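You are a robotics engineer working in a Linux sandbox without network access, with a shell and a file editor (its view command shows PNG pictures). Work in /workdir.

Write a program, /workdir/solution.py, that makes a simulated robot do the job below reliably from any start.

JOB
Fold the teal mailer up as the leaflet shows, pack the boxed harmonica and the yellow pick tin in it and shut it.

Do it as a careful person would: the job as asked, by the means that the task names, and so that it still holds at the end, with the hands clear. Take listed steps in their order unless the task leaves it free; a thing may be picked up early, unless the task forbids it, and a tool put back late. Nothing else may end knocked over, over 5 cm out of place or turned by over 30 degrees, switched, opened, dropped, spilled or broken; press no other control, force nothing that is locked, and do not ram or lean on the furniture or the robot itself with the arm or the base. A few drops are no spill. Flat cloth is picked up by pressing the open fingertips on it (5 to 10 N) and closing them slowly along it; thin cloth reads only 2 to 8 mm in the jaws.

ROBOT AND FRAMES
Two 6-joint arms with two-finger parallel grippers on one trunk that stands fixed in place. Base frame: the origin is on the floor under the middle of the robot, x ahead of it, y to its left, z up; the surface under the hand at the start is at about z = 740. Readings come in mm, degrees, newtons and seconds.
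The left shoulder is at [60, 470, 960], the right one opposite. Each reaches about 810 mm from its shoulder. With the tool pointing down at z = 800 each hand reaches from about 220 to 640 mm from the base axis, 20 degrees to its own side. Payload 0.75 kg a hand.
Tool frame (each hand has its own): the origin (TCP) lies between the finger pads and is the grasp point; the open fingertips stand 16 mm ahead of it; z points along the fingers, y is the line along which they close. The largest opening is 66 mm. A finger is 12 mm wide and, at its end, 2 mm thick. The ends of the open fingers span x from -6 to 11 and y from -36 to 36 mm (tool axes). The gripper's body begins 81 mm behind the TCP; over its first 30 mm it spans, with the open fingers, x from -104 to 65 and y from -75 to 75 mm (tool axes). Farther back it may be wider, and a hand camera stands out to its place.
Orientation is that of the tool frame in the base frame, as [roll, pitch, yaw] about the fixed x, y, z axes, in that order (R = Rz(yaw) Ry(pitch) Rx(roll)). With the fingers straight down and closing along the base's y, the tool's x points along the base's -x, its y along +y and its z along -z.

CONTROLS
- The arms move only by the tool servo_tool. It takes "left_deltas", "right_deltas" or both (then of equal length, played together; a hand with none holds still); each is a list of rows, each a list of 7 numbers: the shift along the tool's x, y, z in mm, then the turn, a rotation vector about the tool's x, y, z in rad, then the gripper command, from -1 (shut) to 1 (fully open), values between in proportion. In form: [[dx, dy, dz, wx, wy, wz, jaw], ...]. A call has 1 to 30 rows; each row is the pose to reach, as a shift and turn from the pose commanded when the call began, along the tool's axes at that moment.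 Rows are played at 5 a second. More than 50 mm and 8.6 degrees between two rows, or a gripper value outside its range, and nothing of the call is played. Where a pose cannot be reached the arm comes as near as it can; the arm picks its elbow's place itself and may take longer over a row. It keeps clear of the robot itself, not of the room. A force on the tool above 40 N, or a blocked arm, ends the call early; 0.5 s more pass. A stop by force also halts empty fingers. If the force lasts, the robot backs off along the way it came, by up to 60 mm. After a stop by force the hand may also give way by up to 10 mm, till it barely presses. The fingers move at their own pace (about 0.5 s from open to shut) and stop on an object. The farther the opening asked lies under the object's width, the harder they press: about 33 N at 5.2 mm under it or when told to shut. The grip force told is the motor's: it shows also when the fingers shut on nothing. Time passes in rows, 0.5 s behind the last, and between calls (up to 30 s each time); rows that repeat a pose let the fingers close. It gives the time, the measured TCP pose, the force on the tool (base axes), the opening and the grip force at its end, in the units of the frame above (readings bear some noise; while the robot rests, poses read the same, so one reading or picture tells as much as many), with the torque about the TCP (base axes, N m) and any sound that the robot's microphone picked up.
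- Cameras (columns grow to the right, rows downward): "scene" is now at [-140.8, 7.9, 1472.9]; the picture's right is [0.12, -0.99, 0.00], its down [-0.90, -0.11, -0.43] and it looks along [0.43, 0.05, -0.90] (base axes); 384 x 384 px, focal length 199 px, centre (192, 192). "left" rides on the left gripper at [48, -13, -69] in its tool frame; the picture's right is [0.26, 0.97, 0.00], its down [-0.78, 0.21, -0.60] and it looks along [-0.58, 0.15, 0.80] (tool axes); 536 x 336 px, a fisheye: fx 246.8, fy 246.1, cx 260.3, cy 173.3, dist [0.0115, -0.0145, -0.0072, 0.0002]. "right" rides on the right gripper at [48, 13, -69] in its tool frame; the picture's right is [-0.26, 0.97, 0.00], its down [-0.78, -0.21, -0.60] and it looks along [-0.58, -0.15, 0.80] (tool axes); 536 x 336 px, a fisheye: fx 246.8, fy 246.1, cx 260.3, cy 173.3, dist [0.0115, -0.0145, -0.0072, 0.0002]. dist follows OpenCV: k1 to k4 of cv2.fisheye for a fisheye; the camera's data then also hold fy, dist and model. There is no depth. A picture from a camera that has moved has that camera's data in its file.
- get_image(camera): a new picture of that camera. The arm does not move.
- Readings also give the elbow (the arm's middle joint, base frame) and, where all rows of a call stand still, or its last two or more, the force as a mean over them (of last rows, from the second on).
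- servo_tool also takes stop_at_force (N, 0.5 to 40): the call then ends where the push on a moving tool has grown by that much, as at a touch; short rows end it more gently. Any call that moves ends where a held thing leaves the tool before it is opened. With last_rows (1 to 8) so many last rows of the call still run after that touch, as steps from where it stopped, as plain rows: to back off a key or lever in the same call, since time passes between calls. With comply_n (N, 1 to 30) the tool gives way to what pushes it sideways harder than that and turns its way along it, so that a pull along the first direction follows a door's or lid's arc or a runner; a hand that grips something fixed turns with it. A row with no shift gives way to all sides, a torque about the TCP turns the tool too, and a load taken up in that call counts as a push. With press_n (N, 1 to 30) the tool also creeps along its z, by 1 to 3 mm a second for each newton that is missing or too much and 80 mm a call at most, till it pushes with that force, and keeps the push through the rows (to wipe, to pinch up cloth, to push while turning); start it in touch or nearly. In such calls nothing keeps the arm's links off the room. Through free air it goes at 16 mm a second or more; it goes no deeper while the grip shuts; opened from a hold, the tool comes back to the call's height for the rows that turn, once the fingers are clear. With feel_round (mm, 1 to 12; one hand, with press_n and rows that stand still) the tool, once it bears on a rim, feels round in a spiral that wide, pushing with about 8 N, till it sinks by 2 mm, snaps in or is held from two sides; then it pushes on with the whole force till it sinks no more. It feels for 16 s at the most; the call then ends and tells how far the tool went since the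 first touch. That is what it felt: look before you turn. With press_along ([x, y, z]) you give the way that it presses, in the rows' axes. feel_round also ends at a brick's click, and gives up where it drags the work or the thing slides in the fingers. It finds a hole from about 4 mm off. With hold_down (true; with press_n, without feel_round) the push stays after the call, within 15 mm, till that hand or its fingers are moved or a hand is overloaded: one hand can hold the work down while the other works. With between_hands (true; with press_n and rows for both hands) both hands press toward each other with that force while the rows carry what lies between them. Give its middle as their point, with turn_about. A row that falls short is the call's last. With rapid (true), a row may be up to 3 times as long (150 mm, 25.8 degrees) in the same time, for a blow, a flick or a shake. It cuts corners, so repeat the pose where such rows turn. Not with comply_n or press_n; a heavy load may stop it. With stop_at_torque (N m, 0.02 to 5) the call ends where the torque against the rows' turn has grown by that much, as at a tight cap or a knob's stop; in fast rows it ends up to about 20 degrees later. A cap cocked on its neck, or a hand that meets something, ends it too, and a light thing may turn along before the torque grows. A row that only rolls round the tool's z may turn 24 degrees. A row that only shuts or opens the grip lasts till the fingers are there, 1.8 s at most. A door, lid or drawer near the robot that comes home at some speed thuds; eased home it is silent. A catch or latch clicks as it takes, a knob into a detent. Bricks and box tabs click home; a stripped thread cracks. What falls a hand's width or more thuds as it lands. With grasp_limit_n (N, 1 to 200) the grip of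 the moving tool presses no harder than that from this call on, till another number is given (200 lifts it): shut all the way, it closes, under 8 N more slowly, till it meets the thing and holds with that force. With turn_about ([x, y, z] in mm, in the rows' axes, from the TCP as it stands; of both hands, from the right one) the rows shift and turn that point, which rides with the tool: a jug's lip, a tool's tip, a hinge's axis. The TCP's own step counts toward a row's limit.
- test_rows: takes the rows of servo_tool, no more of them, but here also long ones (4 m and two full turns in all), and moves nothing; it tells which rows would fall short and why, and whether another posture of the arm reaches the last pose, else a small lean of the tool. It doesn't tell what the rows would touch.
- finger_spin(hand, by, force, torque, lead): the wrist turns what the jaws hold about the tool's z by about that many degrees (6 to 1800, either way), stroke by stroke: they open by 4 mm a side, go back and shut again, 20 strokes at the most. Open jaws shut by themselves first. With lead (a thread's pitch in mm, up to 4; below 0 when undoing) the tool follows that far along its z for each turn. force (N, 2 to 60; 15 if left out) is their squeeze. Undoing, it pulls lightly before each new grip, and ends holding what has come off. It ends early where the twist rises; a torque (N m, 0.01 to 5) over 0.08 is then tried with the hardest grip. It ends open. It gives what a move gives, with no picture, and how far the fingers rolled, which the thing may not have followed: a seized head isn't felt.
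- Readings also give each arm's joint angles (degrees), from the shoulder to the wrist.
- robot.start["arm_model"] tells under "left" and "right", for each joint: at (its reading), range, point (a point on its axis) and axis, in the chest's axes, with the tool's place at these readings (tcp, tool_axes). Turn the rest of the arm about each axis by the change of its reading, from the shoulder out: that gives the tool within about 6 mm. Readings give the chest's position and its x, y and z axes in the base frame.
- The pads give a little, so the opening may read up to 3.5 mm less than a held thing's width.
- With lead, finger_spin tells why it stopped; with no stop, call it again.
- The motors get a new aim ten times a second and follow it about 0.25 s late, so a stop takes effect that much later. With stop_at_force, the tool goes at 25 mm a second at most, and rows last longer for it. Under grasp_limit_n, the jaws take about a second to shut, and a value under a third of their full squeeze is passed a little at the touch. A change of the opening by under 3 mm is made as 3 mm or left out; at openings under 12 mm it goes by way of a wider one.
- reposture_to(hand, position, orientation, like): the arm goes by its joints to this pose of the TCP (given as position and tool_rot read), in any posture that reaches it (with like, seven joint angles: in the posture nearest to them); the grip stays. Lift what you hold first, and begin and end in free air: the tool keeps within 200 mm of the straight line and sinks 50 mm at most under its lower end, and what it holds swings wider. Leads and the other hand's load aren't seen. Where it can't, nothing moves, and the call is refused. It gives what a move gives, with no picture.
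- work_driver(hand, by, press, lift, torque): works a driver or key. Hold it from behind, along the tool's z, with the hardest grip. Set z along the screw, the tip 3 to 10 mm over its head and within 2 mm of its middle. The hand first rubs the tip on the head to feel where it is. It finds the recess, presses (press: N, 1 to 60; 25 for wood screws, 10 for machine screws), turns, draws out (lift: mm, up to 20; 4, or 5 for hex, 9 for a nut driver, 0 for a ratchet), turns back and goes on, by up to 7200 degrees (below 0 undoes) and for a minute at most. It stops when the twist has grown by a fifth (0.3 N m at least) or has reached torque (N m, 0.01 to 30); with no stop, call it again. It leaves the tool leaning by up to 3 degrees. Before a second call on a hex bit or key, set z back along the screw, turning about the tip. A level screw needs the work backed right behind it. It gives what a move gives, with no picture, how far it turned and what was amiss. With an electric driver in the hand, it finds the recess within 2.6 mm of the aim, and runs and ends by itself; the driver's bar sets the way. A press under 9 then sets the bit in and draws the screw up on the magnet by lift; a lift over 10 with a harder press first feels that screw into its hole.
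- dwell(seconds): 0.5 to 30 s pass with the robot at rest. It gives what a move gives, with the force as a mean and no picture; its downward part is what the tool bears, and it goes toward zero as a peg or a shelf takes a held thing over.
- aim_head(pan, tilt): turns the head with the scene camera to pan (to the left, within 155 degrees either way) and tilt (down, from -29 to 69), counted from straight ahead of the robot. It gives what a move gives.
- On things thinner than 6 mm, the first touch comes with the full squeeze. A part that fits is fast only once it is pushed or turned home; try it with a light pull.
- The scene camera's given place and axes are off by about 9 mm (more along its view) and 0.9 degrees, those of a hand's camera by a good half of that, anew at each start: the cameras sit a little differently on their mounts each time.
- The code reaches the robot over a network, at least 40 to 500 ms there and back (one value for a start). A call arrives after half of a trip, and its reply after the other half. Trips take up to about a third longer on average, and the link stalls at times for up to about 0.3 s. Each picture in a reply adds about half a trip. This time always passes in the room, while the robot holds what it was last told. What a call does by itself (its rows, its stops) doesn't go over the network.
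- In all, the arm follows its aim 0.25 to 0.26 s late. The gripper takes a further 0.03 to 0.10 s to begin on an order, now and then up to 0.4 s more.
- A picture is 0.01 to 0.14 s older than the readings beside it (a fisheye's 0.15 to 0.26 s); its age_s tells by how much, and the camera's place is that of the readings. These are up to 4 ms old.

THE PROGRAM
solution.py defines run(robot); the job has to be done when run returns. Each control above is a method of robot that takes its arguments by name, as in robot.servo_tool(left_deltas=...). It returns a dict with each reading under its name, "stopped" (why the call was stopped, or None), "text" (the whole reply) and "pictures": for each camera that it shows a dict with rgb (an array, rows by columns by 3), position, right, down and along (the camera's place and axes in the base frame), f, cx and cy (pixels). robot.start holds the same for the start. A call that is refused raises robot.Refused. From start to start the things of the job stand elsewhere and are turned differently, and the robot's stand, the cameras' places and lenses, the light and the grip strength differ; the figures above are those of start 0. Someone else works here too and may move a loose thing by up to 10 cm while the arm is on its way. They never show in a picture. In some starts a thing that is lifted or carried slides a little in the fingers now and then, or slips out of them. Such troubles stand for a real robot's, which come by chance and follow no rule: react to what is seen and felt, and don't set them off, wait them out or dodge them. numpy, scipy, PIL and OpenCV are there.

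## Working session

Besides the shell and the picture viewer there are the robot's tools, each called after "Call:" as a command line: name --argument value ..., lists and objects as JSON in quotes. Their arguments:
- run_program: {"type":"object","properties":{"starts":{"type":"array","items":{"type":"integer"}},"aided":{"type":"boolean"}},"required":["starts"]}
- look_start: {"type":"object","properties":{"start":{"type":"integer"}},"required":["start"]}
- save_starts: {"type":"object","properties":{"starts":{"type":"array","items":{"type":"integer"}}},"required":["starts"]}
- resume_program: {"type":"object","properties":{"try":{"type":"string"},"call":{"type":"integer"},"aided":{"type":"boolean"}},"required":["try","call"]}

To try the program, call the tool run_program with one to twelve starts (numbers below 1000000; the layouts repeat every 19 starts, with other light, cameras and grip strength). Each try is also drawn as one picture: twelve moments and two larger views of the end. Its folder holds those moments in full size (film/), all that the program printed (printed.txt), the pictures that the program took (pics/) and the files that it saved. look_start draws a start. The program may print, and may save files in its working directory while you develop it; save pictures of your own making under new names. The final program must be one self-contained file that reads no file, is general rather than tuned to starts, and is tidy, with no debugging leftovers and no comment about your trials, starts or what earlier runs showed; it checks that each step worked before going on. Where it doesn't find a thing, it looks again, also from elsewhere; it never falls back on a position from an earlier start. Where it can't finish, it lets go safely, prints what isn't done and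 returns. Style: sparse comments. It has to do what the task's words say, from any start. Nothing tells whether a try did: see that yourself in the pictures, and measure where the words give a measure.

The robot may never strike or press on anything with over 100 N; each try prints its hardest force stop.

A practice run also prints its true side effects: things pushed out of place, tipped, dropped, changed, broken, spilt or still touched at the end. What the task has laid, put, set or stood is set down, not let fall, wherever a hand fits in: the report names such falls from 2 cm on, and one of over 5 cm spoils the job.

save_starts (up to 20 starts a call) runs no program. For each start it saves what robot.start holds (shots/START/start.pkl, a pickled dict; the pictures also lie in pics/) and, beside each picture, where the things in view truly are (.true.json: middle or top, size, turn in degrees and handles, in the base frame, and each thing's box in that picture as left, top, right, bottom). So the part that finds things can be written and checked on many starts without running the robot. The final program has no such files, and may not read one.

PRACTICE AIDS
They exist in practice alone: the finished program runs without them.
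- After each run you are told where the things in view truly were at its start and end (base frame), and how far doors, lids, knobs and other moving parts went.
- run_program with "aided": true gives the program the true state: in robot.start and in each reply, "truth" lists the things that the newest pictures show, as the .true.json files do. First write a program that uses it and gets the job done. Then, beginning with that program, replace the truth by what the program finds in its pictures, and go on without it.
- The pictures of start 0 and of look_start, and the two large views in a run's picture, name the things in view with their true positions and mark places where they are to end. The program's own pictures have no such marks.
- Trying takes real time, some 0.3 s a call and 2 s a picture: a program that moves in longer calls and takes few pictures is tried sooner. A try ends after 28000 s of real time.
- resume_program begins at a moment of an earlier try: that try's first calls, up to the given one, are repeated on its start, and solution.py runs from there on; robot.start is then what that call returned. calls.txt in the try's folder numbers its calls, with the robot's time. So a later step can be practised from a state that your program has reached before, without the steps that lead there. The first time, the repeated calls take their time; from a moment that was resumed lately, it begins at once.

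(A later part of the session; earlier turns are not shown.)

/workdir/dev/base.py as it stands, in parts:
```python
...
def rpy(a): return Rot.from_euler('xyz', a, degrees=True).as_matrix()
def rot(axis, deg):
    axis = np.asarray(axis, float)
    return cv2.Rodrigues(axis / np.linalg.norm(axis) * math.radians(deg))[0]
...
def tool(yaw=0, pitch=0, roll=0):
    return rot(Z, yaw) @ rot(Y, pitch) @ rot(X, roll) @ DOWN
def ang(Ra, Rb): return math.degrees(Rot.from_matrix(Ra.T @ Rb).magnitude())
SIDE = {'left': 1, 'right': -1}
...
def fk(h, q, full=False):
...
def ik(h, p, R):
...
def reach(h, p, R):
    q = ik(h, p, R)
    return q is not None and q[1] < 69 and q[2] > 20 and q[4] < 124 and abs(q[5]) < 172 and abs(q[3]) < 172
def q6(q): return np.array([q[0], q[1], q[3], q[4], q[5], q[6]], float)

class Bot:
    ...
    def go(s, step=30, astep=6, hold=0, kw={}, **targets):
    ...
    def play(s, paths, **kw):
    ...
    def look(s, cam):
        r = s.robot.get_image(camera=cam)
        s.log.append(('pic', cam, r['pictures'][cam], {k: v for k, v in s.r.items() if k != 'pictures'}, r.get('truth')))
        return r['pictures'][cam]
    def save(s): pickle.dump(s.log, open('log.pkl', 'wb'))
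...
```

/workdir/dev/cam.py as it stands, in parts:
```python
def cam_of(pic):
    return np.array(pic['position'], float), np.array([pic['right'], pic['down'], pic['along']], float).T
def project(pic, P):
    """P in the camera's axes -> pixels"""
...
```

```bash
cd /workdir && cat > dev/vis.py <<'E'

from scipy.optimize import least_squares
from scipy.ndimage import map_coordinates

def sample(img, uv):
    return map_coordinates(img, [uv[..., 1], uv[..., 0]], order=1, mode='nearest')
def rodr(v): return cv2.Rodrigues(np.asarray(v, float))[0]
def normals(pic, c, R, P, T, O):
    uv = project(pic, (P - c) @ R)
    t = project(pic, (P + .1 * T - c) @ R) - uv
    o = project(pic, (P + .1 * O - c) @ R) - uv
    n = np.stack([t[:, 1], -t[:, 0]], 1)
    n /= np.linalg.norm(n, axis=1)[:, None] + 1e-12
    return uv, n * np.where((n * o).sum(1) < 0, -1, 1)[:, None]

def mount(h):
    s = SIDE[h]
    r = np.array([0.256 * s, 0.9667, 0]); a = np.array([-0.5768, 0.1528 * s, 0.8025])
    r /= np.linalg.norm(r); a -= r * (a @ r); a /= np.linalg.norm(a)
    return np.array([48, -13 * s, -69.]), np.array([r, np.cross(a, r), a]).T
def finger_edges(w):
    P, T, O = [], [], []
    for s in (1, -1):
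        y = w / 2
        for k in np.linspace(2, 50, 17): P.append([-1.23 - .365 * k, s * (y + .102 * k), 15.7 - k]); T.append([-.365, s * .102, -1]); O.append(-X)
        for k in np.linspace(2, 30, 15): P.append([8.5 + .204 * k, s * (y + 2.25 + .426 * k), 15.7 - k]); T.append([.204, s * .426, -1]); O.append(X)
        for k in np.linspace(.7, 6.6, 8): P.append([k, s * y, 15.7]); T.append(X); O.append(Z)
    return np.array(P), np.array(T), np.array(O)
def fit_mount(h, pics, w=66):
    c0, R0 = mount(h); pic = pics[0]
    P, T, O = finger_edges(w)
    V = np.mean([p['rgb'].max(2).astype(np.float32) for p in pics], 0)
    L = np.log(cv2.GaussianBlur(V, (0, 0), 1) + 20); V = cv2.GaussianBlur(V, (0, 0), .7)
    n = normals(pic, c0, R0, P, T, O)[1][::2]
    a = np.arange(-14, 14.1, 1.)
    g = np.stack(np.meshgrid(a, a, a), -1).reshape(-1, 1, 3)
    uv = project(pic, (P[::2] - c0 - g) @ R0)
    sc = np.clip(sample(L, uv + 2.5 * n) - sample(L, uv - 2.5 * n), -.3, .5).mean(1)
    x = np.r_[g[sc.argmax(), 0], 0, 0, 0]
    pose = lambda x: (c0 + x[:3], rodr(x[3:] / 400) @ R0)
    for rng in (6, 3, 2):
        uv, n = normals(pic, *pose(x), P, T, O)
        s = np.arange(-rng - 1, rng + 1.01, .2)
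        v = sample(V, uv[:, None] + n[:, None] * s[None, :, None])
        g = v[:, 10:] - v[:, :-10]; k = g.argmax(1); ok = (g.max(1) > 12) & (k > 0) & (k < g.shape[1] - 1)
        t = uv + n * s[5:-5][k][:, None]
        def res(x):
            c, R = pose(x)
            return np.r_[((project(pic, (P - c) @ R) - t) * n).sum(1) * ok, x * [.05, .05, .05, .2, .2, .2]]
        x = least_squares(res, x, loss='cauchy', f_scale=.5).x
    return pose(x), np.mean(ok & (abs(res(x)[:len(P)]) < 1))

OUTLINE = [[(-114.7, 12), (-114.7, 84)], [(-113, 87), (-111.5, 110), (-98, 134), (-61, 134)], [(-55, 137), (-55, 148)],
           [(-51.5, 152), (-48, 216), (-38, 216)], [(-18, 216), (18, 216)], [(38, 216), (48, 216), (51.5, 152)], [(55, 148), (55, 137)],
           [(61, 134), (98, 134), (111.5, 110), (112.5, 94)], [(124, 96), (131, 106), (140, 114.5), (150, 121.7), (162, 129), (194, 129), (211.5, 80)],
           [(222, 72.3), (253, 72.3), (261, 70.8), (267.4, 66.5), (271.8, 60), (273.3, 52), (273.3, 0)]]
def outline(ds=4):
    P, T = [], []
    for line in OUTLINE:
        for a, b in zip(np.array(line), np.array(line)[1:]):
            L = np.linalg.norm(b - a); n = max(1, int(L / ds))
            for k in range(n):
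                p = a + (b - a) * (k + .5) / n; t = (b - a) / L
                P += [[p[0], p[1], 3], [p[0], -p[1], 3]]; T += [[t[0], t[1], 0], [-t[0], t[1], 0]]
    return np.array(P), np.array(T), np.cross(Z, T)
def tealness(rgb):
    f = cv2.GaussianBlur(rgb.astype(np.float32), (0, 0), 0.7)
    return ((f[..., 1] + f[..., 2]) / 2 - f[..., 0]) / (f.sum(2) + 40)
def fit_flat(pic, c, R, sched=(45, 30, 20, 12, 8, 5, 4, 3), keep=None):
    P, T, O = outline()
    if keep is not None:
        k = keep(P); P, T, O = P[k], T[k], O[k]
    G = tealness(pic['rgb'])
    for w in sched:
        Q = P.copy(); Q[((c - P) * O).sum(1) > 0, 2] = 1.5
        uv, n = normals(pic, c, R, Q, T, O)
        s = np.arange(-w - 3, w + 3.01, .25)
        S = uv[:, None] + n[:, None] * s[None, :, None]
        v = sample(G, S) * ((S >= 0) & (S <= [535, 335])).all(-1)
        g = (v[:, 8:-16] - v[:, 16:-8]) * ((v[:, :-24] > 0.05) & (v[:, 24:] < -0.05))
        ok = g.max(1) > 0.04
        t = uv + n * s[12:-12][g.argmax(1)][:, None]
        if ok.sum() < 20: return c, R, 0, None
        def res(x): return ((project(pic, (Q[ok] - c - x[:3]) @ (rodr(x[3:] / 300) @ R)) - t[ok]) * n[ok]).sum(1)
        x = least_squares(lambda x: np.r_[res(x), x * 0.1], np.zeros(6), loss='soft_l1', f_scale=max(w / 8, .5)).x
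        e = res(x); c = c + x[:3]; R = rodr(x[3:] / 300) @ R
    good = abs(e) < 1.2
    return c, R, good.sum(), (Q[ok][good], t[ok][good], n[ok][good], np.median(abs(e)))
E
cat > dev/e3.py <<'E'
def run(robot):
    b = Bot(robot)
    rng = np.random.default_rng(1)
    for h in SIDE:
        s = SIDE[h]; o = 'left' if h == 'right' else 'right'
        b.go(**{o: ([350, -s * 330, 980], tool(s * 30, 0))})
        n = 0
        while n < 26:
            p = np.array([rng.uniform(260, 480), s * rng.uniform(-60, 260), rng.uniform(810, 950)])
            d = np.array([rng.uniform(-.6, .6), -s * rng.uniform(-.3, 1.2), -1]); d /= np.linalg.norm(d)
            ax = np.cross(-Z, d); R = rot(ax, math.degrees(math.acos(-d[2]))) @ tool(-s * rng.uniform(-30, 170))
            c, Rc = mount(h); cc = p + R @ c; a = R @ Rc[:, 2]
            hit = cc + a * (740 - cc[2]) / a[2]
            if a[2] > -.5 or np.linalg.norm(hit[:2] - [380, 0]) > 130 or not reach(h, p, R): continue
            if min((p + R @ v)[2] for v in ([-104, 30, -81], [-104, -30, -81], [0, 75, -81], [0, -75, -81], [65, 0, -60])) < 850: continue
            if (p - 200 * R[:, 2])[0] < 220: continue
            q0, q1 = ik(h, *b.cmd[h][:2]), ik(h, p, R)
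            N = int(max(abs(q1 - q0) / [3, 3, 3, 4, 4, 6])) + 1
            path = [(*fk(h, q0 + (q1 - q0) * k / N), 1) for k in range(1, N + 1)]
            if any(ang(a[1], c[1]) > 8.4 or np.linalg.norm(a[0] - c[0]) > 48 or c[0][2] < 805 for a, c in zip([b.cmd[h]] + path, path)): continue
            b.play({h: path + path[-1:] * 2}); b.look(h); n += 1
    b.save()
E
cat dev/base.py dev/cam.py dev/vis.py dev/e3.py > solution.py
```

```text
(no output)
```

Call:
run_program --starts '[3]' --aided true

```text
start 3: the program ran to its end; ended at 273 s after 113 calls; force stops 0; side effects: none; picture: runs/005_start3/film.png
truly, at the start (base frame, mm): teal mailer middle [369.0, 18.0, 741.0], turned -56.0 degrees; boxed harmonica middle [437.0, 308.0, 750.0], turned -117.0 degrees; teal mailer inside top [372.0, 20.0, 743.0], turned -56.0 degrees; yellow pick tin middle [335.0, -280.0, 748.0], turned -90.0 degrees; teal mailer right front ear middle [361.0, -118.0, 741.0], turned to -0.0 degrees (shut 90.0, open 0.0); teal mailer front wall middle [299.0, -29.0, 741.0], turned to 0.0 degrees (shut 90.0, open 0.0); teal mailer right outer wall middle [435.0, -81.0, 741.0], turned to -0.0 degrees (shut 90.0, open 0.0); teal mailer left back ear middle [376.0, 154.0, 741.0], turned to 0.0 degrees (shut 90.0, open 0.0); teal mailer right wall top middle [454.0, -109.0, 741.0], turned to 0.0 degrees (shut 90.0, open 0.0); teal mailer left lid wing middle [451.0, 193.0, 741.0], turned to 0.0 degrees (shut 90.0, open 0.0); teal mailer left wall top middle [283.0, 144.0, 741.0], turned to 0.0 degrees (shut 90.0, open 0.0); teal mailer right inner wall middle [473.0, -137.0, 741.0], turned to 0.0 degrees (shut 90.0, open 0.0); teal mailer left outer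 wall middle [302.0, 116.0, 741.0], turned to -0.0 degrees (shut 90.0, open 0.0); teal mailer left inner wall middle [264.0, 172.0, 741.0], turned to 0.0 degrees (shut 90.0, open 0.0); teal mailer back wall middle [438.0, 65.0, 741.0], turned to -0.0 degrees (shut 90.0, open 0.0); teal mailer right back ear middle [498.0, -26.0, 741.0], turned to 0.0 degrees (shut 90.0, open 0.0)
truly, at the end (base frame, mm): teal mailer middle [369.0, 18.0, 741.0], turned -56.0 degrees; boxed harmonica middle [437.0, 308.0, 750.0], turned -117.0 degrees; teal mailer inside top [372.0, 20.0, 743.0], turned -56.0 degrees; yellow pick tin middle [335.0, -280.0, 748.0], turned -90.0 degrees; teal mailer right inner wall middle [473.0, -137.0, 741.0], turned to 0.0 degrees (shut 90.0, open 0.0); teal mailer right wall top middle [454.0, -109.0, 741.0], turned to 0.0 degrees (shut 90.0, open 0.0); teal mailer right outer wall middle [435.0, -81.0, 741.0], turned to -0.0 degrees (shut 90.0, open 0.0); teal mailer right front ear middle [361.0, -118.0, 741.0], turned to -0.0 degrees (shut 90.0, open 0.0); teal mailer right back ear middle [498.0, -26.0, 741.0], turned to 0.0 degrees (shut 90.0, open 0.0); teal mailer right lid wing middle [562.0, 29.0, 741.0], turned to 0.0 degrees (shut 90.0, open 0.0); teal mailer front wall middle [299.0, -29.0, 741.0], turned to 0.0 degrees (shut 90.0, open 0.0); teal mailer back wall middle [438.0, 65.0, 741.0], turned to -0.0 degrees (shut 90.0, open 0.0); teal mailer lid middle [507.0, 111.0, 741.0], turned to -0.0 degrees (shut 90.0, open 0.0); teal mailer left lid wing middle [451.0, 193.0, 741.0], turned to 0.0 degrees (shut 90.0, open 0.0); teal mailer left back ear middle [376.0, 154.0, 741.0], turned to 0.0 degrees (shut 90.0, open 0.0); teal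 mailer left inner wall middle [264.0, 172.0, 741.0], turned to 0.0 degrees (shut 90.0, open 0.0)
truly, parts that move: teal mailer right front ear turns from 90 (shut) to 0 (open) degrees: -0 at the start, -0 to -0 on the way, -0 at the end; teal mailer front wall turns from 90 (shut) to 0 (open) degrees: 0 at the start, 0 to 0 on the way, 0 at the end; teal mailer right outer wall turns from 90 (shut) to 0 (open) degrees: -0 at the start, -0 to -0 on the way, -0 at the end; teal mailer left back ear turns from 90 (shut) to 0 (open) degrees: 0 at the start, 0 to 0 on the way, 0 at the end; teal mailer right wall top turns from 90 (shut) to 0 (open) degrees: 0 at the start, 0 to 0 on the way, 0 at the end; teal mailer left lid wing turns from 90 (shut) to 0 (open) degrees: 0 at the start, 0 to 0 on the way, 0 at the end; teal mailer left wall top turns from 90 (shut) to 0 (open) degrees: 0 at the start, 0 to 0 on the way, 0 at the end; teal mailer right inner wall turns from 90 (shut) to 0 (open) degrees: 0 at the start, 0 to 0 on the way, 0 at the end
```

```bash
cd /workdir && cat runs/005_start3/printed.txt | head -5; cat > dev/cal.py <<'E'
for f in ('base','cam','vis'): exec(open(f'dev/{f}.py').read())
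np.set_printoptions(suppress=True,linewidth=200)
log=pickle.load(open('runs/005_start3/log.pkl','rb'))
Rb=rot(Z,34); pb=np.array([369,18,740.])
D={}
for h in SIDE:
    pics=[l for l in log if l[0]=='pic' and l[1]==h]
    (cm,Rm),ok=fit_mount(h,[l[2] for l in pics[:4]]); print(h,(cm-mount(h)[0]).round(2),ok, (fit_mount(h,[l[2] for l in pics[4:8]])[0][0]-cm).round(2))
    D[h]=[]; Rp=np.eye(3)
    for l in pics:
        r=l[3]; p=np.array(r[h+'_position']); R=rpy(r[h+'_tool_rot'])
        best=None
        for Rq in (np.eye(3),Rp):
            R1=R@Rq
            o=fit_flat(l[2],(p+R1@cm-pb)@Rb,Rb.T@R1@Rm)
            if best is None or o[2]>best[2]: best=o
        c,Rc,n,e=best
        Rt=Rb@Rc@Rm.T; pt=pb+Rb@c-Rt@cm
        q=q6(r[h+'_joint angles']); qt=ik(h,pt,Rt)
        if n>100: Rp=R.T@Rt; D[h].append((q,p,R,pt,Rt,n,e,r))
        print(n,q.round(0),'dp',(pt-p).round(1),'tool',((pt-p)@R).round(1),'rot',np.degrees(cv2.Rodrigues(R.T@Rt)[0].ravel()).round(1),'dq',(qt-q).round(1) if qt is not None else None)
pickle.dump(D,open('v/D.pkl','wb'))
E
python3 dev/cal.py
```

```text
left [-1.49  0.63 10.05] 0.9875 [-0.01  0.11 -0.04]
252 [ 58.   2. 121. -22.  50. -58.] dp [-6.9 -6.3  0.3] tool [-8.9 -0.9 -2.7] rot [-2.  -2.  -3.4] dq [ 0.9 -1.2  1.5  0.5 -2.7  4. ]
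208 [ 28.  16. 101.  25.  64. -27.] dp [ 1.5 -0.5 -0.4] tool [-1.4  0.8  0.3] rot [-0.5 -3.2 -3.7] dq [-0.1 -1.5  2.5  1.2 -4.   2.6]
211 [  27.   16.  102.   32.   38. -148.] dp [1.7 3.  4. ] tool [ 2.9  0.6 -4.4] rot [-1.6  2.4 -3.9] dq [ 0.1 -1.4  2.   0.5 -3.4  3.4]
153 [ 51.  46.  62. -24.  65. -57.] dp [-3.9 -6.1  0.1] tool [-6.9 -0.4 -2.2] rot [-1.9 -2.1 -3.4] dq [ 0.3 -1.6  3.   0.4 -4.   4.1]
117 [ 64.  22. 109. -28.  29. -78.] dp [-10.4  -3.8   2. ] tool [-10.    2.2  -4.7] rot [-2.8 -1.  -3.5] dq [ 0.9 -1.3  2.4 -1.  -3.6  5.4]
254 [ 21.  -1. 128.  42.  57. -51.] dp [ 1.3  4.  -0.6] tool [ 1.8  3.3 -1.9] rot [-1.9 -2.5 -3.8] dq [-0.3 -1.8  2.2  0.9 -3.2  2.8]
226 [ 39.  20. 114.  21.  41. -42.] dp [ 0.9 -0.9  0.9] tool [-1.4  0.3 -0.7] rot [-1.6 -2.6 -3.7] dq [ 0.2 -1.2  2.2  1.2 -4.   2.9]
245 [ 62.  21. 110. -16.  38.  77.] dp [-6.9 -5.6  1.4] tool [ 6.7 -5.5 -2.5] rot [ 3.  -0.5 -3.5] dq [ 0.9 -1.1  2.1 -0.7 -3.8  5.1]
189 [63. 29. 96. -6. 48. 44.] dp [-4.4 -7.1  1.1] tool [ 1.2 -8.3 -1.1] rot [ 2.3 -1.8 -3.7] dq [ 0.7 -0.8  1.6  0.1 -3.6  4.4]
230 [ 48.  16. 106.  17.  46. -48.] dp [-0.7 -3.1  1.9] tool [-3.5 -1.  -0.8] rot [-1.9 -2.5 -3.7] dq [ 0.6 -1.3  2.2  0.8 -4.1  3.5]
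213 [ 54.  15. 115.  16.  27.  64.] dp [-1.2 -3.   4. ] tool [ 2.3 -3.8 -2.6] rot [ 2.9 -1.3 -3.7] dq [ 0.8 -1.1  2.  -0.5 -4.2  4.9]
178 [ 58.  17. 107.  -0.  39. -46.] dp [-5.8 -6.2  0.9] tool [-7.5 -4.  -0.2] rot [-2.4 -2.4 -3.7] dq [ 1.2 -1.1  2.4 -0.6 -4.7  5.4]
221 [ 59.  21. 100.  -6.  51.  72.] dp [-5.1 -5.7  1.1] tool [ 5.8 -4.9 -1.4] rot [ 3.  -0.7 -3.4] dq [ 0.8 -1.3  2.3 -0.  -4.1  4.4]
153 [ 45.  52.  37.  20.  96. -32.] dp [-1.1 -4.8 -0.4] tool [-4.4 -1.7  1.5] rot [-0.9 -3.  -3.1] dq [ 0.2 -3.   5.9  0.7 -5.8  2.3]
224 [42. 28. 81. 38. 70. 51.] dp [-0.2 -3.4  0.2] tool [ 1.1 -2.8  1.5] rot [ 2.7 -1.8 -3.5] dq [ 0.6 -1.7  2.9  0.5 -4.7  3.2]
250 [ 60.  12. 110.  37.  17.  49.] dp [-0.   0.3  3.9] tool [ 0.2 -2.6 -2.9] rot [ 2.6 -2.2 -3.4] dq [ 1.1 -1.   1.9 -0.5 -4.8  4.6]
255 [ 49.  36.  73.  21.  82. -10.] dp [-1.4 -5.6 -1.9] tool [-4.  -3.5  2.9] rot [ 0.2 -3.1 -3.5] dq [ 0.4 -1.4  2.8  0.8 -4.5  3.3]
216 [ 55.  22. 114.  37.  22.  27.] dp [ 1.5 -0.4  2.7] tool [-1.5 -1.7 -2.1] rot [ 1.4 -2.9 -3.8] dq [ 0.8 -0.9  1.7 -0.2 -4.2  4.6]
241 [ 22.  35.  66.  22.  97. -40.] dp [ 1.  -2.3 -2.3] tool [-2.5  0.9  2.1] rot [-1.2 -2.8 -3.3] dq [-0.1 -1.9  3.3  0.7 -4.3  2.7]
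199 [ 34.  53.  46.  15. 106. -84.] dp [-1.4 -4.1 -4.4] tool [-3.3  2.9  4.4] rot [-2.6 -0.9 -3.1] dq [ 0.1 -2.2  4.4  0.6 -5.   2.8]
273 [ 67.  25. 101. -16.  37.  91.] dp [-7.6 -6.7  1.6] tool [ 8.4 -5.4 -2.2] rot [ 2.9  0.1 -3.5] dq [ 1.  -0.8  1.6 -1.  -3.5  5.4]
205 [  29.   28.   91.   25.   54. -129.] dp [1.4 0.2 1.2] tool [ 0.9  1.  -1.2] rot [-2.6  1.4 -3.7] dq [ 0.1 -1.4  2.5  1.  -3.8  2.8]
201 [ 40.  58.  28.  22. 100.  -4.] dp [-1.1 -3.2 -1. ] tool [-1.6 -2.4  1.9] rot [ 0.7 -3.2 -3.2] dq [ 0.  -5.1 10.1  0.7 -7.9  1.4]
198 [ 54.  52.  42.   3.  98. -21.] dp [-3.  -5.2 -2. ] tool [-4.6 -4.   1.7] rot [-0.3 -3.2 -3. ] dq [ 0.3 -2.8  5.3  0.7 -5.7  3.3]
248 [ 42.  -5. 130.  -9.  24. -67.] dp [-4.2 -2.7  5.3] tool [-4.8  0.4 -5.5] rot [-2.6 -1.6 -3.7] dq [ 0.4 -1.7  1.9  0.6 -3.1  3.6]
162 [38. 57. 41. 30. 90. 44.] dp [-0.3 -3.3 -1. ] tool [ 0.  -2.8  2. ] rot [ 2.7 -1.8 -3.3] dq [ 0.1 -3.3  6.5  0.8 -6.1  1.8]
right [-4.15  4.48  4.69] 1.0 [-0.05  0.03  0.01]
265 [ 26.  40.  58.  29. 101.  -0.] dp [1.4 3.2 3.3] tool [-1.7  3.8 -2.5] rot [-1.1 -1.7 -0.2] dq [-0.2 -1.   1.1  1.  -1.8 -0.2]
175 [53. 70. 16. 21. 97. 60.] dp [1.  5.8 1.9] tool [ 0.  6. -1.] rot [-1.7 -0.  -0.1] dq [-0.  -0.1 -0.   0.8 -1.4  0. ]
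212 [ 59.  22.  92. -12.  59. -24.] dp [-3.4  4.4  2.3] tool [-4.4  2.9 -3. ] rot [-0.2 -1.5  0.4] dq [ 0.3 -0.6  0.5  0.9 -1.2  0.3]
246 [ 54.  17. 103.  -4.  57.  21.] dp [-3.   3.9  1.6] tool [ 0.2  4.9 -1.7] rot [-1.1 -1.2  0.4] dq [ 0.4 -0.7  0.9  0.7 -1.7  0.5]
144 [ 46.  40.  70.   8.  88. -39.] dp [-2.   3.6  0.5] tool [-3.3  2.5 -0.3] rot [ 0.4 -2.  -0.1] dq [ 0.1 -1.2  1.8  1.1 -2.5 -0.1]
188 [  42.   43.   70.   22.   54. -132.] dp [1.2 1.8 3.1] tool [ 0.3 -3.1 -2.2] rot [1.9 0.7 0.4] dq [-0.  -1.   1.7  1.1 -2.5 -0.5]
182 [ 60.  46.  62. -13.  67. -17.] dp [-1.3  3.4  0.4] tool [-3.2  1.6 -0.7] rot [-0.5 -1.9  0. ] dq [-0.2 -0.8  1.4  1.  -2.3 -0.3]
249 [63. 36. 71.  4. 76. 31.] dp [-2.   3.9  0.7] tool [-0.2  4.4 -0.6] rot [-1.8 -0.9  0. ] dq [ 0.1 -0.8  1.2  1.  -2.2 -0.2]
268 [ 43.  42.  58.  26.  90. -16.] dp [0.3 3.8 2.2] tool [-3.3  2.8 -1.2] rot [-0.5 -2.1 -0.2] dq [-0.  -1.1  1.7  1.  -2.5 -0.6]
276 [  28.    5.  112.   12.   38. -103.] dp [ 0.9 -2.3  3.3] tool [ 2.1 -1.1 -3.3] rot [ 1.9 -0.2  0.6] dq [-0.6 -1.   1.3  1.7 -2.  -1.3]
260 [  40.   24.  105.   10.   23. -115.] dp [ 1.3 -1.1  3.3] tool [ 1.9 -1.4 -2.9] rot [1.8 0.5 0.6] dq [-0.2 -0.8  1.4  1.2 -2.3 -0.7]
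262 [  40.   16.  115.   25.   23. -145.] dp [ 1.5 -2.4  3.1] tool [ 2.5  0.2 -3.3] rot [1.3 1.4 0.7] dq [-0.1 -0.9  1.4  1.5 -2.3 -1. ]
177 [ 65.  52.  56. -21.  74. -28.] dp [-2.   3.9 -0.9] tool [-4.2  1.5 -0.4] rot [-0.2 -1.9 -0.1] dq [-0.  -0.7  1.1  1.  -2.1 -0.2]
215 [28. 30. 99. 58. 67. -4.] dp [ 3.8 -0.9  0.9] tool [-3.   0.6 -2.5] rot [-1.  -2.   0.2] dq [-0.3 -0.9  1.3  1.3 -2.  -0.9]
274 [60. 34. 84. 24. 54. 18.] dp [1.1 2.3 3. ] tool [-2.1  2.5 -2.3] rot [-1.3 -1.5  0.3] dq [-0.  -0.8  1.1  1.1 -2.2 -0.6]
178 [ 49.  17. 121.  87.  15.  -6.] dp [ 2.5 -6.   1.3] tool [-4.6 -2.1 -4.3] rot [ 0.3 -2.3  0.8] dq [ 0.3 -1.   0.9 -0.6 -2.6  1.8]
181 [42. 35. 73. 29. 73. 62.] dp [1.6 4.8 3.5] tool [ 2.2  5.4 -1.9] rot [-1.8 -0.2  0.4] dq [ 0.2 -0.6  0.5  0.7 -1.8  0.4]
264 [ 65.  30.  82. -10.  80. -57.] dp [-4.   3.5 -0.5] tool [-5.1  1.4 -0.7] rot [ 0.8 -1.7 -0.1] dq [ 0.2 -0.8  1.1  1.  -1.9 -0. ]
247 [ 38.  13. 130.  80.  43. -20.] dp [ 2.3 -3.8 -1.1] tool [-2.6 -2.9 -2.4] rot [-0.1 -2.3  0.5] dq [ 0.1 -1.   1.5  2.  -2.3 -1.2]
238 [ 61.  12. 118. -41.  39.  10.] dp [-6.5  2.2  1.7] tool [-1.6  5.1 -4.6] rot [-1.2 -1.1  0.5] dq [ 0.3 -1.   0.7  1.6 -1.  -0.5]
259 [  49.   24.   78.   -8.   75. -106.] dp [-1.5  2.8  1.6] tool [-2.2 -2.  -1.9] rot [ 1.8 -0.4 -0.1] dq [-0.  -1.   1.3  0.9 -1.8 -0.3]
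123 [59. 43. 72. -6. 60. 90.] dp [-1.4  4.7  1.5] tool [ 3.4  3.6 -1.5] rot [-1.3  0.7  0.4] dq [ 0.1 -0.3  0.4  0.8 -1.4  0.2]
294 [  39.   21.   94.    3.   48. -129.] dp [0.1 0.9 3.4] tool [ 0.4 -1.8 -3.1] rot [1.7 0.5 0.4] dq [-0.2 -1.   1.2  1.  -1.9 -0.4]
277 [ 43.  13. 130. -23.  11. -76.] dp [-3.4  0.6  3.4] tool [-2.4 -0.1 -4.2] rot [ 1.5 -0.5  0.8] dq [ 0.1 -1.1  1.4 -0.7 -1.9  1.6]
204 [ 65.  28. 100. -35.  58. -60.] dp [-5.6  2.5 -1. ] tool [-5.7  1.1 -2.2] rot [ 0.7 -1.5  0.3] dq [ 0.2 -0.6  0.8  1.1 -1.5  0.1]
248 [ 38.  29.  97.   7.  27. -80.] dp [ 1.  -0.6  3.5] tool [ 0.4 -2.2 -3. ] rot [ 1.6 -0.6  0.8] dq [-0.2 -0.9  1.3  1.1 -2.1 -0.4]
```

```bash
cd /workdir && cat > dev/cal2.py <<'E'
for f in ('base','cam','vis'): exec(open(f'dev/{f}.py').read())
np.set_printoptions(suppress=True,linewidth=200)
D=pickle.load(open('v/D.pkl','rb'))
def grav(h,q):
    p,R,sh,el,wr=fk(h,q,True); out=[]
    s=SIDE[h]; u=rot(Z,-s*q[0])[:,0]
    m=[( (sh+el)/2,.8),(el+(wr-el)*.4,.75),(wr+R[:,2]*100-R[:,0]*15,.8)]
    R3=rot(Z,-s*q[0])@rot(Y,q[1]+q[2]-90); ax=[np.cross(Z,u),np.cross(Z,u),-s*R3[:,0],R3@rot(X,-s*q[3])[:,1],-s*R[:,2]]
    for k,(o,a) in enumerate(zip([sh,el,wr,wr,wr],ax)):
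        out.append(sum(np.cross(c-o,-Z*w*9.81/1000)@a for c,w in m[min(k,2):]))
    return np.r_[0,out]
def run(names):
    sizes=dict(off=6,base=3,tool=3,trot=3,comp=6,brot=3,gain=6,fr=6)
    n=sum(sizes[k] for k in names)
    def res(v):
        out=[]
        Rb=rot(Z,v[2]); 
        for j,h in enumerate(SIDE):
            x=v[3+j*n:3+(j+1)*n]; P={k:np.zeros(s) for k,s in sizes.items()}; a=0
            for k in names: P[k]=x[a:a+sizes[k]]; a+=sizes[k]
            for (q,p,R,pt,Rt,nn,e,r),g in zip(D[h],G[h]):
                q=ik(h,p,R) if q[2]>30 else q
                pp,RR=fk(h,q+P['off']+P['comp']*g+P['gain']*(q-[45,30,90,0,60,0])/50)
                Rr=rodr(np.radians(P['brot'])); sh=np.array([60,470*SIDE[h],960])
                pp=sh+Rr@(pp+RR@P['tool']-sh)+P['base']; RR=Rr@RR@rodr(np.radians(P['trot']))
                c=np.array([369,18,0]); pt2=c+Rb@(pt-c)+[v[0],v[1],0]
                out.append(np.r_[pp-pt2,np.degrees(cv2.Rodrigues(RR.T@Rb@Rt)[0].ravel())*2.5])
        return np.r_[np.concatenate(out),v[:3]*1,v[3:]*.1]
    r=least_squares(res,np.zeros(3+2*n),loss='soft_l1')
    E=r.fun[:-len(r.x)].reshape(-1,6)
    print(names,'rms',(np.sqrt((E**2).mean(0))/[1,1,1,2.5,2.5,2.5]).round(2),'max',abs(E).max(0).round(1)); print('  box',r.x[:3].round(2)); print('  L',r.x[3:3+n].round(2)); print('  R',r.x[3+n:].round(2))
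G={h:[grav(h,d[0]) for d in D[h]] for h in D}
run(['off']); run(['off','tool']);run(['off','tool','trot']); run(['off','comp','tool','trot']); run(['off','base','tool','trot']); run(['off','gain','tool','trot']);run(['off','comp','base','brot','tool','trot'])
E
python3 dev/cal2.py
```

```text
['off'] rms [0.74 0.85 0.76 0.18 0.15 0.11] max [2.1 2.5 2.1 1.1 0.8 0.7]
  box [ 7.03 -3.01 -0.3 ]
  L [-0.02 -0.11  0.3   0.59 -3.14  2.89]
  R [-0.84 -0.52  0.67  1.06 -1.82 -0.73]
['off', 'tool'] rms [0.68 0.74 0.68 0.17 0.15 0.11] max [2.3 2.7 2.1 1.2 0.9 0.8]
  box [ 6.84 -2.99 -0.34]
  L [ 0.01 -0.02  0.26  0.62 -3.15  2.85  0.27  0.25 -0.65]
  R [-0.79 -0.27  0.53  1.02 -1.87 -0.64  0.61  0.61 -1.61]
['off', 'tool', 'trot'] rms [0.68 0.73 0.67 0.15 0.11 0.11] max [2.2 2.6 2.1 1.6 0.7 0.7]
  box [ 6.7  -2.99 -0.32]
  L [ 0.04  0.01  0.23  0.54 -3.09  1.49  0.26  0.17 -0.79  0.11 -0.18 -1.46]
  R [-0.79 -0.26  0.52  1.06 -1.85 -0.35  0.63  0.57 -1.68  0.08 -0.01 -0.33]
['off', 'comp', 'tool', 'trot'] rms [0.65 0.75 0.61 0.14 0.11 0.1 ] max [2.3 2.6 2.1 1.5 0.7 0.5]
  box [ 6.5  -3.05 -0.32]
  L [ 0.07 -0.03  0.23  0.5  -3.12  1.49 -0.    0.01  0.01 -0.27 -0.17 -0.77  0.32  0.15 -0.99  0.1  -0.17 -1.49]
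  R [-0.79 -0.64  1.06  1.06 -1.83 -0.32 -0.    0.05 -0.17 -0.03 -0.1   0.2   0.57  0.62 -1.49  0.07 -0.02 -0.36]
['off', 'base', 'tool', 'trot'] rms [0.63 0.73 0.64 0.15 0.1  0.11] max [2.  2.6 2.1 1.5 0.6 0.7]
  box [ 0.11 -0.03 -0.05]
  L [-0.17  0.08  0.1   0.53 -3.08  1.51 -8.8   2.43  0.12  0.08  0.12 -0.6   0.11 -0.17 -1.5 ]
  R [-0.49 -0.12  0.45  1.04 -1.92 -0.34 -4.41  0.8   1.37  0.46  0.62 -1.1   0.07 -0.01 -0.31]
['off', 'gain', 'tool', 'trot'] rms [0.58 0.76 0.6  0.14 0.12 0.09] max [1.9 2.9 2.1 1.5 0.7 0.7]
  box [ 6.04 -3.03 -0.31]
  L [ 0.08 -0.15  0.36  0.52 -3.02  1.51  0.26  0.21  0.12  0.08  0.15 -0.01 -0.05  0.22  0.02  0.1  -0.2  -1.49]
  R [-0.77 -0.46  0.65  1.04 -1.75 -0.3   0.22  0.38  0.22 -0.02  0.15  0.06  0.35  0.55 -0.63  0.06 -0.04 -0.29]
['off', 'comp', 'base', 'brot', 'tool', 'trot'] rms [0.61 0.72 0.59 0.14 0.1  0.1 ] max [2.  2.4 1.9 1.4 0.6 0.5]
  box [ 0.1  -0.04 -0.05]
  L [-0.06  0.22  0.1   0.54 -3.07  1.56 -0.   -0.   -0.02 -0.3  -0.16 -0.49 -8.7   2.63 -0.43  0.   -0.14  0.07  0.18  0.05 -1.24  0.14 -0.15 -1.51]
  R [-0.24 -0.43  1.    1.1  -1.82 -0.29  0.    0.04 -0.17  0.01 -0.13  0.23 -3.92  1.01  0.08  0.01 -0.12 -0.22  0.53  0.65 -1.52  0.05 -0.03 -0.34]
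```

```bash
cd /workdir && cat > dev/fr.py <<'E'
src=open('dev/cal2.py').read().split("def run(")[0]; exec(src)
for run in ('005_start3','004_start4'):
  log=pickle.load(open(f'runs/{run}/log.pkl','rb'))
  for h in SIDE:
    prev=None; rows=[]
    for l in log:
        if l[0]!='move': continue
        qc=ik(h,*l[2][h][:2]); q=ik(h,np.array(l[1][h+'_position']),rpy(l[1][h+'_tool_rot']))
        if q is None: continue
        if prev is not None and abs(qc-prev).max()>1: rows.append((qc-prev,q-qc,grav(h,q),q))
        prev=qc
    d,e,g,q=[np.array(x) for x in zip(*rows)]
    print(run,h,len(d))
    for j in range(6):
        k=(abs(d[:,j])>3)&(q[:,2]>35)
        A=np.c_[-np.sign(d[k,j]),np.ones(k.sum()),g[k,j]]
        if j in (0,5): A=A[:,:2]
        x=np.linalg.lstsq(A,e[k,j],rcond=None)[0]
        print('  j',j,x.round(2),'res',np.std(A@x-e[k,j]).round(2),'g',g[k,j].min().round(1),g[k,j].max().round(1), 'up',e[k&(d[:,j]>0),j][:7].round(1),'dn',e[k&(d[:,j]<0),j][:7].round(1))
E
python3 dev/fr.py
```

```text
005_start3 left 28
  j 0 [0.19 0.02] res 0.13 g 0.0 0.0 up [-0.1 -0.1 -0.2 -0.2 -0.1 -0.3 -0.3] dn [ 0.1  0.2  0.2  0.1  0.2 -0.2  0.3]
  j 1 [ 0.69 -0.91  0.19] res 0.16 g 3.7 8.6 up [-0.2  0.3 -0.5 -0.2 -0.2 -0.1 -0.4] dn [0.6 0.9 0.3 0.7 1.1 0.9 1. ]
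  j 2 [ 0.28 -0.27  0.05] res 0.27 g 2.5 3.3 up [-0.6 -0.5 -0.2 -0.2 -0.4 -0.4 -0.2] dn [ 0.3 -0.6  0.1  0.3  0.1  0.2  0.2]
  j 3 [ 0.26 -0.42 -1.32] res 0.33 g -0.4 0.2 up [-0.1  0.2  0.3 -1.1 -0.6 -0.4 -0.4] dn [-0.2  0.2 -0.6 -0.  -0.5 -0.4 -0.4]
  j 4 [0.04 0.1  0.39] res 0.27 g -0.3 0.4 up [-0.   0.7  0.2  0.2  0.3  0.1 -0.1] dn [ 0.6  0.6  0.4  0.4  0.1  0.1 -0.1]
  j 5 [0.3  0.16] res 0.33 g -0.1 0.1 up [-0.1 -0.7 -0.7 -0.1  0.1  0.4 -0.3] dn [0.7 0.  0.2 1.  0.5 0.7 0.3]
005_start3 right 29
  j 0 [0.27 0.03] res 0.09 g 0.0 0.0 up [-0.3 -0.2 -0.1 -0.3 -0.1 -0.2 -0.3] dn [0.3 0.3 0.4 0.2 0.4 0.2 0.3]
  j 1 [ 0.69 -0.72  0.15] res 0.15 g 4.7 8.4 up [-0.4 -0.4 -0.4 -0.  -0.3 -0.2 -0.3] dn [0.9 0.9 1.  0.8 0.9 1.  0.9]
  j 2 [ 0.45  0.49 -0.23] res 0.2 g 2.3 3.3 up [-0.6 -0.8 -0.5 -0.6 -0.7 -0.8 -0.7] dn [ 0.8  0.4 -0.  -0.3  0.1 -0.   0.1]
  j 3 [ 0.07 -0.04 -0.35] res 0.3 g -0.5 0.2 up [ 0.3 -0.1 -0.2 -0.  -0.6 -0.2  0.1] dn [ 0.  -0.   0.5 -0.1 -0.2  0.2 -0.2]
  j 4 [0.05 0.2  0.38] res 0.22 g -0.3 0.4 up [-0.3 -0.2  0.3  0.1  0.5  0.6  0. ] dn [ 0.4  0.1  0.3  0.6  0.5  0.5 -0.3]
  j 5 [0.24 0.04] res 0.21 g -0.1 0.1 up [-0.3 -0.5 -0.2 -0.2 -0.4 -0.1 -0.1] dn [0.2 0.4 0.4 0.7 0.1 0.3 0.4]
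004_start4 left 14
  j 0 [0.23 0.06] res 0.17 g 0.0 0.0 up [-0.4 -0.2  0.1  0.1 -0.2 -0.3] dn [0.1 0.4 0.3]
  j 1 [ 0.89 -1.67  0.32] res 0.2 g 3.9 8.2 up [-0.4  0.2 -0.  -0.2 -0.1] dn [1.6 1.9 1.  1.1 0.6 0.3]
  j 2 [ 0.65 -0.46  0.11] res 0.49 g 2.6 3.7 up [-1.  -1.  -1.6 -0.3 -0.6 -0.4] dn [1.3 0.  0.8 0. ]
  j 3 [ 0.04 -0.32  0.82] res 0.18 g -0.1 0.2 up [-0.5 -0.4] dn [ 0.1 -0.2 -0.1 -0.2 -0.6]
  j 4 [ 0.13  0.12 -0.83] res 0.36 g -0.2 0.5 up [-0.5  0.1  0.2 -0.3 -0.4  0.5] dn [ 0.4  0.9 -0.2  0.1]
  j 5 [0.34 0.15] res 0.26 g -0.0 0.0 up [-0.3 -0.4  0.3  0.1 -0.4 -0.1 -0.5] dn [0.6 0.3 0.4 0.9 0.4 0.2]
004_start4 right 7
  j 0 [0.25 0.05] res 0.08 g 0.0 0.0 up [-0.4 -0.1 -0.2] dn [0.3 0.3 0.3]
  j 1 [ 0.76 -0.75  0.15] res 0.2 g 4.2 7.7 up [-0.7 -0.2 -0.5] dn [1.1 1.1 0.4]
  j 2 [ 0.93  9.47 -3.25] res 0.56 g 2.7 3.2 up [-0.8 -0.4 -0.9 -0.3] dn [ 1.3 -0.8  0.6]
  j 3 [-0.02  0.11  0.03] res 0.15 g -0.4 0.1 up [-0.   0.3  0. ] dn [ 0.3  0.  -0. ]
  j 4 [0.33 0.21 3.05] res 0.13 g -0.1 -0.0 up [-0.6] dn [ 0.3  0.5 -0.   0.5  0.4]
  j 5 [0.38 0.04] res 0.2 g 0.0 0.0 up [-0.6 -0.3 -0.1] dn [0.4 0.7 0.2]
```

```bash
cd /workdir && python3 - <<'E'
s=open('dev/base.py').read()
open('dev/base.py','w').write(s.split('class Bot')[0])
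E
cat > dev/bot.py <<'E'

TABLE = 740.0
TIP = np.array([3.6, 0, 15.7])
class Trouble(Exception): pass

class Arm:
    def __init__(s, h, r):
        s.h, s.side = h, SIDE[h]
        s.cmd = [np.array(r[h + '_position'], float), rpy(r[h + '_tool_rot'])]
        s.jaw = 1.0
        s.off, s.shift = np.zeros(6), np.zeros(3)
        c, R = cam_of(r['pictures'][h])
        s.told = ((c - s.cmd[0]) @ s.cmd[1], s.cmd[1].T @ R)
        s.mount = mount(h)
        s.lag = np.zeros(6)
        s.aim = ik(h, *s.cmd)
        s.read(r)
    def read(s, r):
        h = s.h
        q = ik(h, np.array(r[h + '_position'], float), rpy(r[h + '_tool_rot']))
        s.q = q6(r[h + '_joint angles']) if q is None else q
        s.width = r[h + '_grip_width']
        s.force = np.array(r[h + '_ft_force'], float)
    def pose(s, q=None):
        p, R = fk(s.h, (s.q if q is None else q) + s.off)
        return p + s.shift + R @ TIP, R
    def goal(s): return s.pose(s.aim)
    def joints(s, p, R):
        q = ik(s.h, p - R @ TIP - s.shift, R)
        if q is None: return None
        q = q - s.off
        return q if q[1] < 68 and q[2] > 22 and 4 < q[4] < 123 and abs(q[5]) < 171 and abs(q[3]) < 171 else None
    def camera(s, q=None):
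        p, R = s.pose(q)
        return p + R @ (s.mount[0] - TIP), R @ s.mount[1]

class Bot:
    def __init__(s, robot):
        s.robot = robot
        s.r = robot.start
        s.arms = {h: Arm(h, s.r) for h in SIDE}
        s.L, s.R = s.arms['left'], s.arms['right']
    def call(s, name, **kw):
        return getattr(s.robot, name)(**kw)
    def play(s, paths, **kw):
        """paths: for each arm, rows of (joint angles, jaw)"""
        n = len(next(iter(paths.values())))
        for i in range(0, n, 30):
            args = {}
            for a, path in paths.items():
                p0, R0 = a.cmd
                rows = []
                for q, jaw in path[i:i + 30]:
                    p, R = fk(a.h, q)
                    rows.append([*map(float, R0.T @ (p - p0)), *map(float, Rot.from_matrix(R0.T @ R).as_rotvec()), float(jaw)])
                args[a.h + '_deltas'] = rows
                a.cmd, a.jaw = [p, R], jaw
            s.r = s.call('servo_tool', **args, **kw)
            for a in s.arms.values(): a.read(s.r)
            if s.r['stopped']:
                print('STOPPED', s.r['stopped'])
                return False
        return True
    def swing(s, targets, hold=1):
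        T = {a: a.joints(p, R) for a, (p, R) in targets.items()}
        if any(q is None for q in T.values()): raise Trouble('a pose is out of reach')
        n = 1
        while True:
            paths = {a: [(a.aim + (q - a.aim) * k / n, a.jaw) for k in range(n + 1)] for a, q in T.items()}
            poses = [[fk(a.h, q) for q, _ in path] for a, path in paths.items()]
            if all(np.linalg.norm(u[0] - v[0]) < 38 and ang(u[1], v[1]) < 7.5 for P in poses for u, v in zip(P, P[1:])): break
            n += 1
        for a, q in T.items(): a.aim = q
        s.play({a: path[1:] + path[-1:] * hold for a, path in paths.items()})
    def look(s, a):
        pic = s.call('get_image', camera=a.h)['pictures'][a.h]
        c, R = cam_of(pic)
        R = R @ a.told[1].T
        q = ik(a.h, c - R @ a.told[0], Rot.from_matrix(R).as_matrix())
        pic['q'] = a.q if q is None else q
        return pic

def planar(x, y, yaw): return np.array([x, y, TABLE]), rot(Z, yaw)
def match_blank(pic, c, R, yaws, cell=4):
    xs, ys = np.arange(-100, 860, cell), np.arange(-480, 480, cell)
    G = np.stack([*np.meshgrid(xs, ys, indexing='ij'), np.full((len(xs), len(ys)), TABLE + 2)], -1)
    P = (G - c) @ R
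    uv = project(pic, P)
    H, W = pic['rgb'].shape[:2]
    t = sample(tealness(pic['rgb']), uv) * ((uv >= 0) & (uv <= [W - 1, H - 1])).all(-1) * (P[..., 2] > .3 * np.linalg.norm(P, axis=-1))
    seen = (1.0 * (t > .06) - (t < -.06)).astype(np.float32)
    half = np.concatenate(OUTLINE); poly = np.concatenate([half, half[::-1] * [1, -1]])
    n, best = 310 // cell, (-1, 0, 0, 0)
    for yaw in yaws:
        m = np.zeros((2 * n + 1, 2 * n + 1), np.uint8)
        cv2.fillPoly(m, [np.round((poly @ rot(Z, yaw)[:2, :2].T / cell + n)[:, ::-1] * 16).astype(np.int32)], 1, shift=4)
        k = (2.0 * m - cv2.dilate(m, np.ones((17, 17)))).astype(np.float32)
        sc = cv2.filter2D(seen, -1, k, borderType=cv2.BORDER_CONSTANT) / abs(k).sum()
        i, j = np.unravel_index(sc.argmax(), sc.shape)
        best = max(best, (sc[i, j], xs[i], ys[j], yaw))
    return best[0], np.array(best[1:], float)

def pointing(d, spin):
    d = np.array(d, float); d /= np.linalg.norm(d)
    ax = np.cross(-Z, d)
    return (rot(ax, math.degrees(math.acos(-d[2]))) if np.linalg.norm(ax) > 1e-6 else np.eye(3)) @ tool(spin)

VIEWS = [((-40, 170, 190), (0, 0), -50), ((10, 110, 110), (.1, -.25), -130), ((20, 30, 120), (.3, -.7), -170), ((0, 40, 130), (.2, -.6), 0),
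         ((-60, 60, 110), (-.35, -.35), 10), ((60, 170, 100), (-.2, .15), -70), ((-30, -10, 110), (0, -.4), -90)]
def calibrate(b):
    pic = b.robot.start['pictures']['scene']
    score, box = match_blank(pic, *cam_of(pic), range(-180, 180, 3))
    print('scene', score, box)
    shots = []
    for a in (b.L, b.R):
        o = b.R if a is b.L else b.L
        b.swing({o: (np.array([350, o.side * 320, 980.]), tool(-o.side * 50))}, hold=0)
        pics = []
        for p, d, spin in VIEWS:
            p = np.array([np.clip(box[0] + 30, 340, 370) + p[0], .5 * box[1] + a.side * p[1], TABLE + p[2]])
            R = pointing([d[0], a.side * d[1], -1], a.side * spin)
            while a.joints(p, R) is None: p[1] += 5 * a.side
            b.swing({a: (p, R)}, hold=2)
            pics.append(b.look(a))
        a.mount, ok = fit_mount(a.h, pics)
        print(a.h, 'mount', ok, (a.mount[0] - mount(a.h)[0]).round(1))
        shots += [(a, p) for p in pics]
    data = []
    for a, pic in shots:
        c, R = a.camera(pic['q'])
        pb, Rb = planar(*match_blank(pic, c, R, box[2] + np.arange(-12, 13, 3))[1])
        c, R, n, e = fit_flat(pic, (c - pb) @ Rb, Rb.T @ R, sched=(30, 20, 12, 8, 5, 4, 3))
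        print(a.h, n, e and round(e[3], 2))
        if n > 80: data.append((a, pic, *e[:3]))
    def res(v):
        pb, Rb = planar(*v[:3])
        for a, x in zip((b.L, b.R), v[3:].reshape(2, 9)): a.off, a.shift = x[:6], x[6:]
        out = [v[3:] * .5]
        for a, pic, Q, t, n in data:
            c, R = a.camera(pic['q'])
            out.append(((project(pic, (Q @ Rb.T + pb - c) @ R) - t) * n).sum(1))
        return np.concatenate(out)
    v = least_squares(res, np.r_[box, np.zeros(18)]).x
    v = least_squares(res, v, loss='soft_l1').x
    print('cal', np.median(abs(res(v))), v.round(2))
    b.box = v[:3]
E
cat > dev/harness.py <<'E'

import base64, copy
np.set_printoptions(suppress=True, linewidth=220, precision=2)
LOG = []
SHORT = {'front wall': 'F', 'back wall': 'B', 'lid': 'lid', 'tuck flap': 'tuck'}
for _s in ('left', 'right'):
    for _n, _k in (('front ear', 'fe'), ('back ear', 'be'), ('outer wall', 'o'), ('wall top', 't'), ('inner wall', 'i'), ('lid wing', 'w')): SHORT[f'{_s} {_n}'] = _s[0].upper() + _k
def truth(r):
    T = {}
    for t in r.get('truth') or []:
        n = t['name'].replace('teal mailer ', '')
        if n in SHORT: T[SHORT[n]] = t['now']
        elif n == 'teal mailer': T['box'] = (*t['centre'], t['yaw'] + 90, t['tilt'])
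        elif n != 'inside': T[n[:6]] = (*t['centre'], t['yaw'])
    return T
def _call(s, name, **kw):
    r = getattr(s.robot, name)(**kw)
    s.n = getattr(s, 'n', 0) + 1
    s.last = r
    LOG.append(dict(n=s.n, name=name, kw=kw, r=r, arms=copy.deepcopy(s.arms), box=copy.deepcopy(getattr(s, 'box', None))))
    extra = [l for l in r['text'].split('\n') if not l.startswith(('time_s', 'left_', 'right_', 'chest', 'head', 'left joints', 'right joints', 'taken'))]
    if extra: print('TEXT', s.n, extra)
    return r
Bot.call = _call
STATES = {}
def mark(b, name):
    STATES[name] = pickle.dumps({k: v for k, v in b.__dict__.items() if k not in ('robot', 'r', 'last')})
    print('MARK', name, b.n)
def show(b, tag='', arms=(), all=False):
    T = truth(b.last)
    print(b.n, tag, *[f'{a.h[0]}:{(a.pose()[0] - planar(*b.box)[0]) @ rot(Z, b.box[2])} e{a.pose()[0] - a.goal()[0]} F{a.force} w{a.width}' for a in arms],
          ' '.join(f'{k}={v}' for k, v in sorted(T.items()) if k == 'box' or (not isinstance(v, tuple) and (abs(v) > .6 or all)) or (isinstance(v, tuple) and all)))
def resume(robot):
    b = Bot.__new__(Bot)
    import io
    class U(pickle.Unpickler):
        def find_class(s, m, n): return globals()[n] if n in ('Arm', 'Box', 'Bot') else super().find_class(m, n)
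    b.__dict__.update(U(io.BytesIO(base64.b64decode(STATE))).load())
    b.robot, b.r, b.last = robot, robot.start, robot.start
    return b
import sys, types
_m = types.ModuleType('devmod'); sys.modules['devmod'] = _m
for _n in ('Arm', 'Box'):
    if _n in globals(): globals()[_n].__module__ = 'devmod'; setattr(_m, _n, globals()[_n])
def run(robot):
    b = resume(robot) if STATE else Bot(robot)
    try: main(b)
    except Exception:
        import traceback; print(traceback.format_exc()[-900:])
    finally:
        pickle.dump(LOG, open('log.pkl', 'wb')); pickle.dump(STATES, open('states.pkl', 'wb'))
E
cat > dev/mk.py <<'E'
import sys, pickle, base64, glob
# mk.py experiment.py [run-number mark]
parts = open('dev/parts').read().split()
src = ''.join(open(f'dev/{f}.py').read() for f in parts + ['harness'])
st = ''
if len(sys.argv) > 2:
    d = glob.glob(f'runs/{int(sys.argv[2]):03d}_*')[0]
    st = base64.b64encode(pickle.load(open(d + '/states.pkl', 'rb'))[sys.argv[3]]).decode()
    print(d, [l for l in open(d + '/printed.txt') if l.startswith('MARK ' + sys.argv[3] + ' ')])
open('solution.py', 'w').write(src + f'\nSTATE = {st!r}\n' + open(sys.argv[1]).read())
compile(open('solution.py').read(), 'solution.py', 'exec')
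E
echo base cam vis bot > dev/parts
cat > dev/e4.py <<'E'
def main(b):
    calibrate(b)
    b.swing({b.L: (np.array([350, 200, 880.]), tool(0)), b.R: (np.array([350, -200, 880.]), tool(0))})
    mark(b, 'cal')
    a = b.L
    p0 = np.array([350, 120, 800.]); R = pointing([0, -.4, -1], 0)
    b.swing({a: (p0, R)})
    for ax in (X, Y, Z):
        out = []
        for k in list(range(0, 13, 2)) + list(range(10, -13, -2)) + list(range(-10, 1, 2)):
            a.aim = a.joints(p0 + ax * k, R); b.play({a: [(a.aim, 1)]})
            out.append([k, *(a.pose()[0] - p0), *(a.q - a.aim)])
        print(np.round(out, 1))
E
python3 dev/mk.py dev/e4.py
```

```text
(no output)
```

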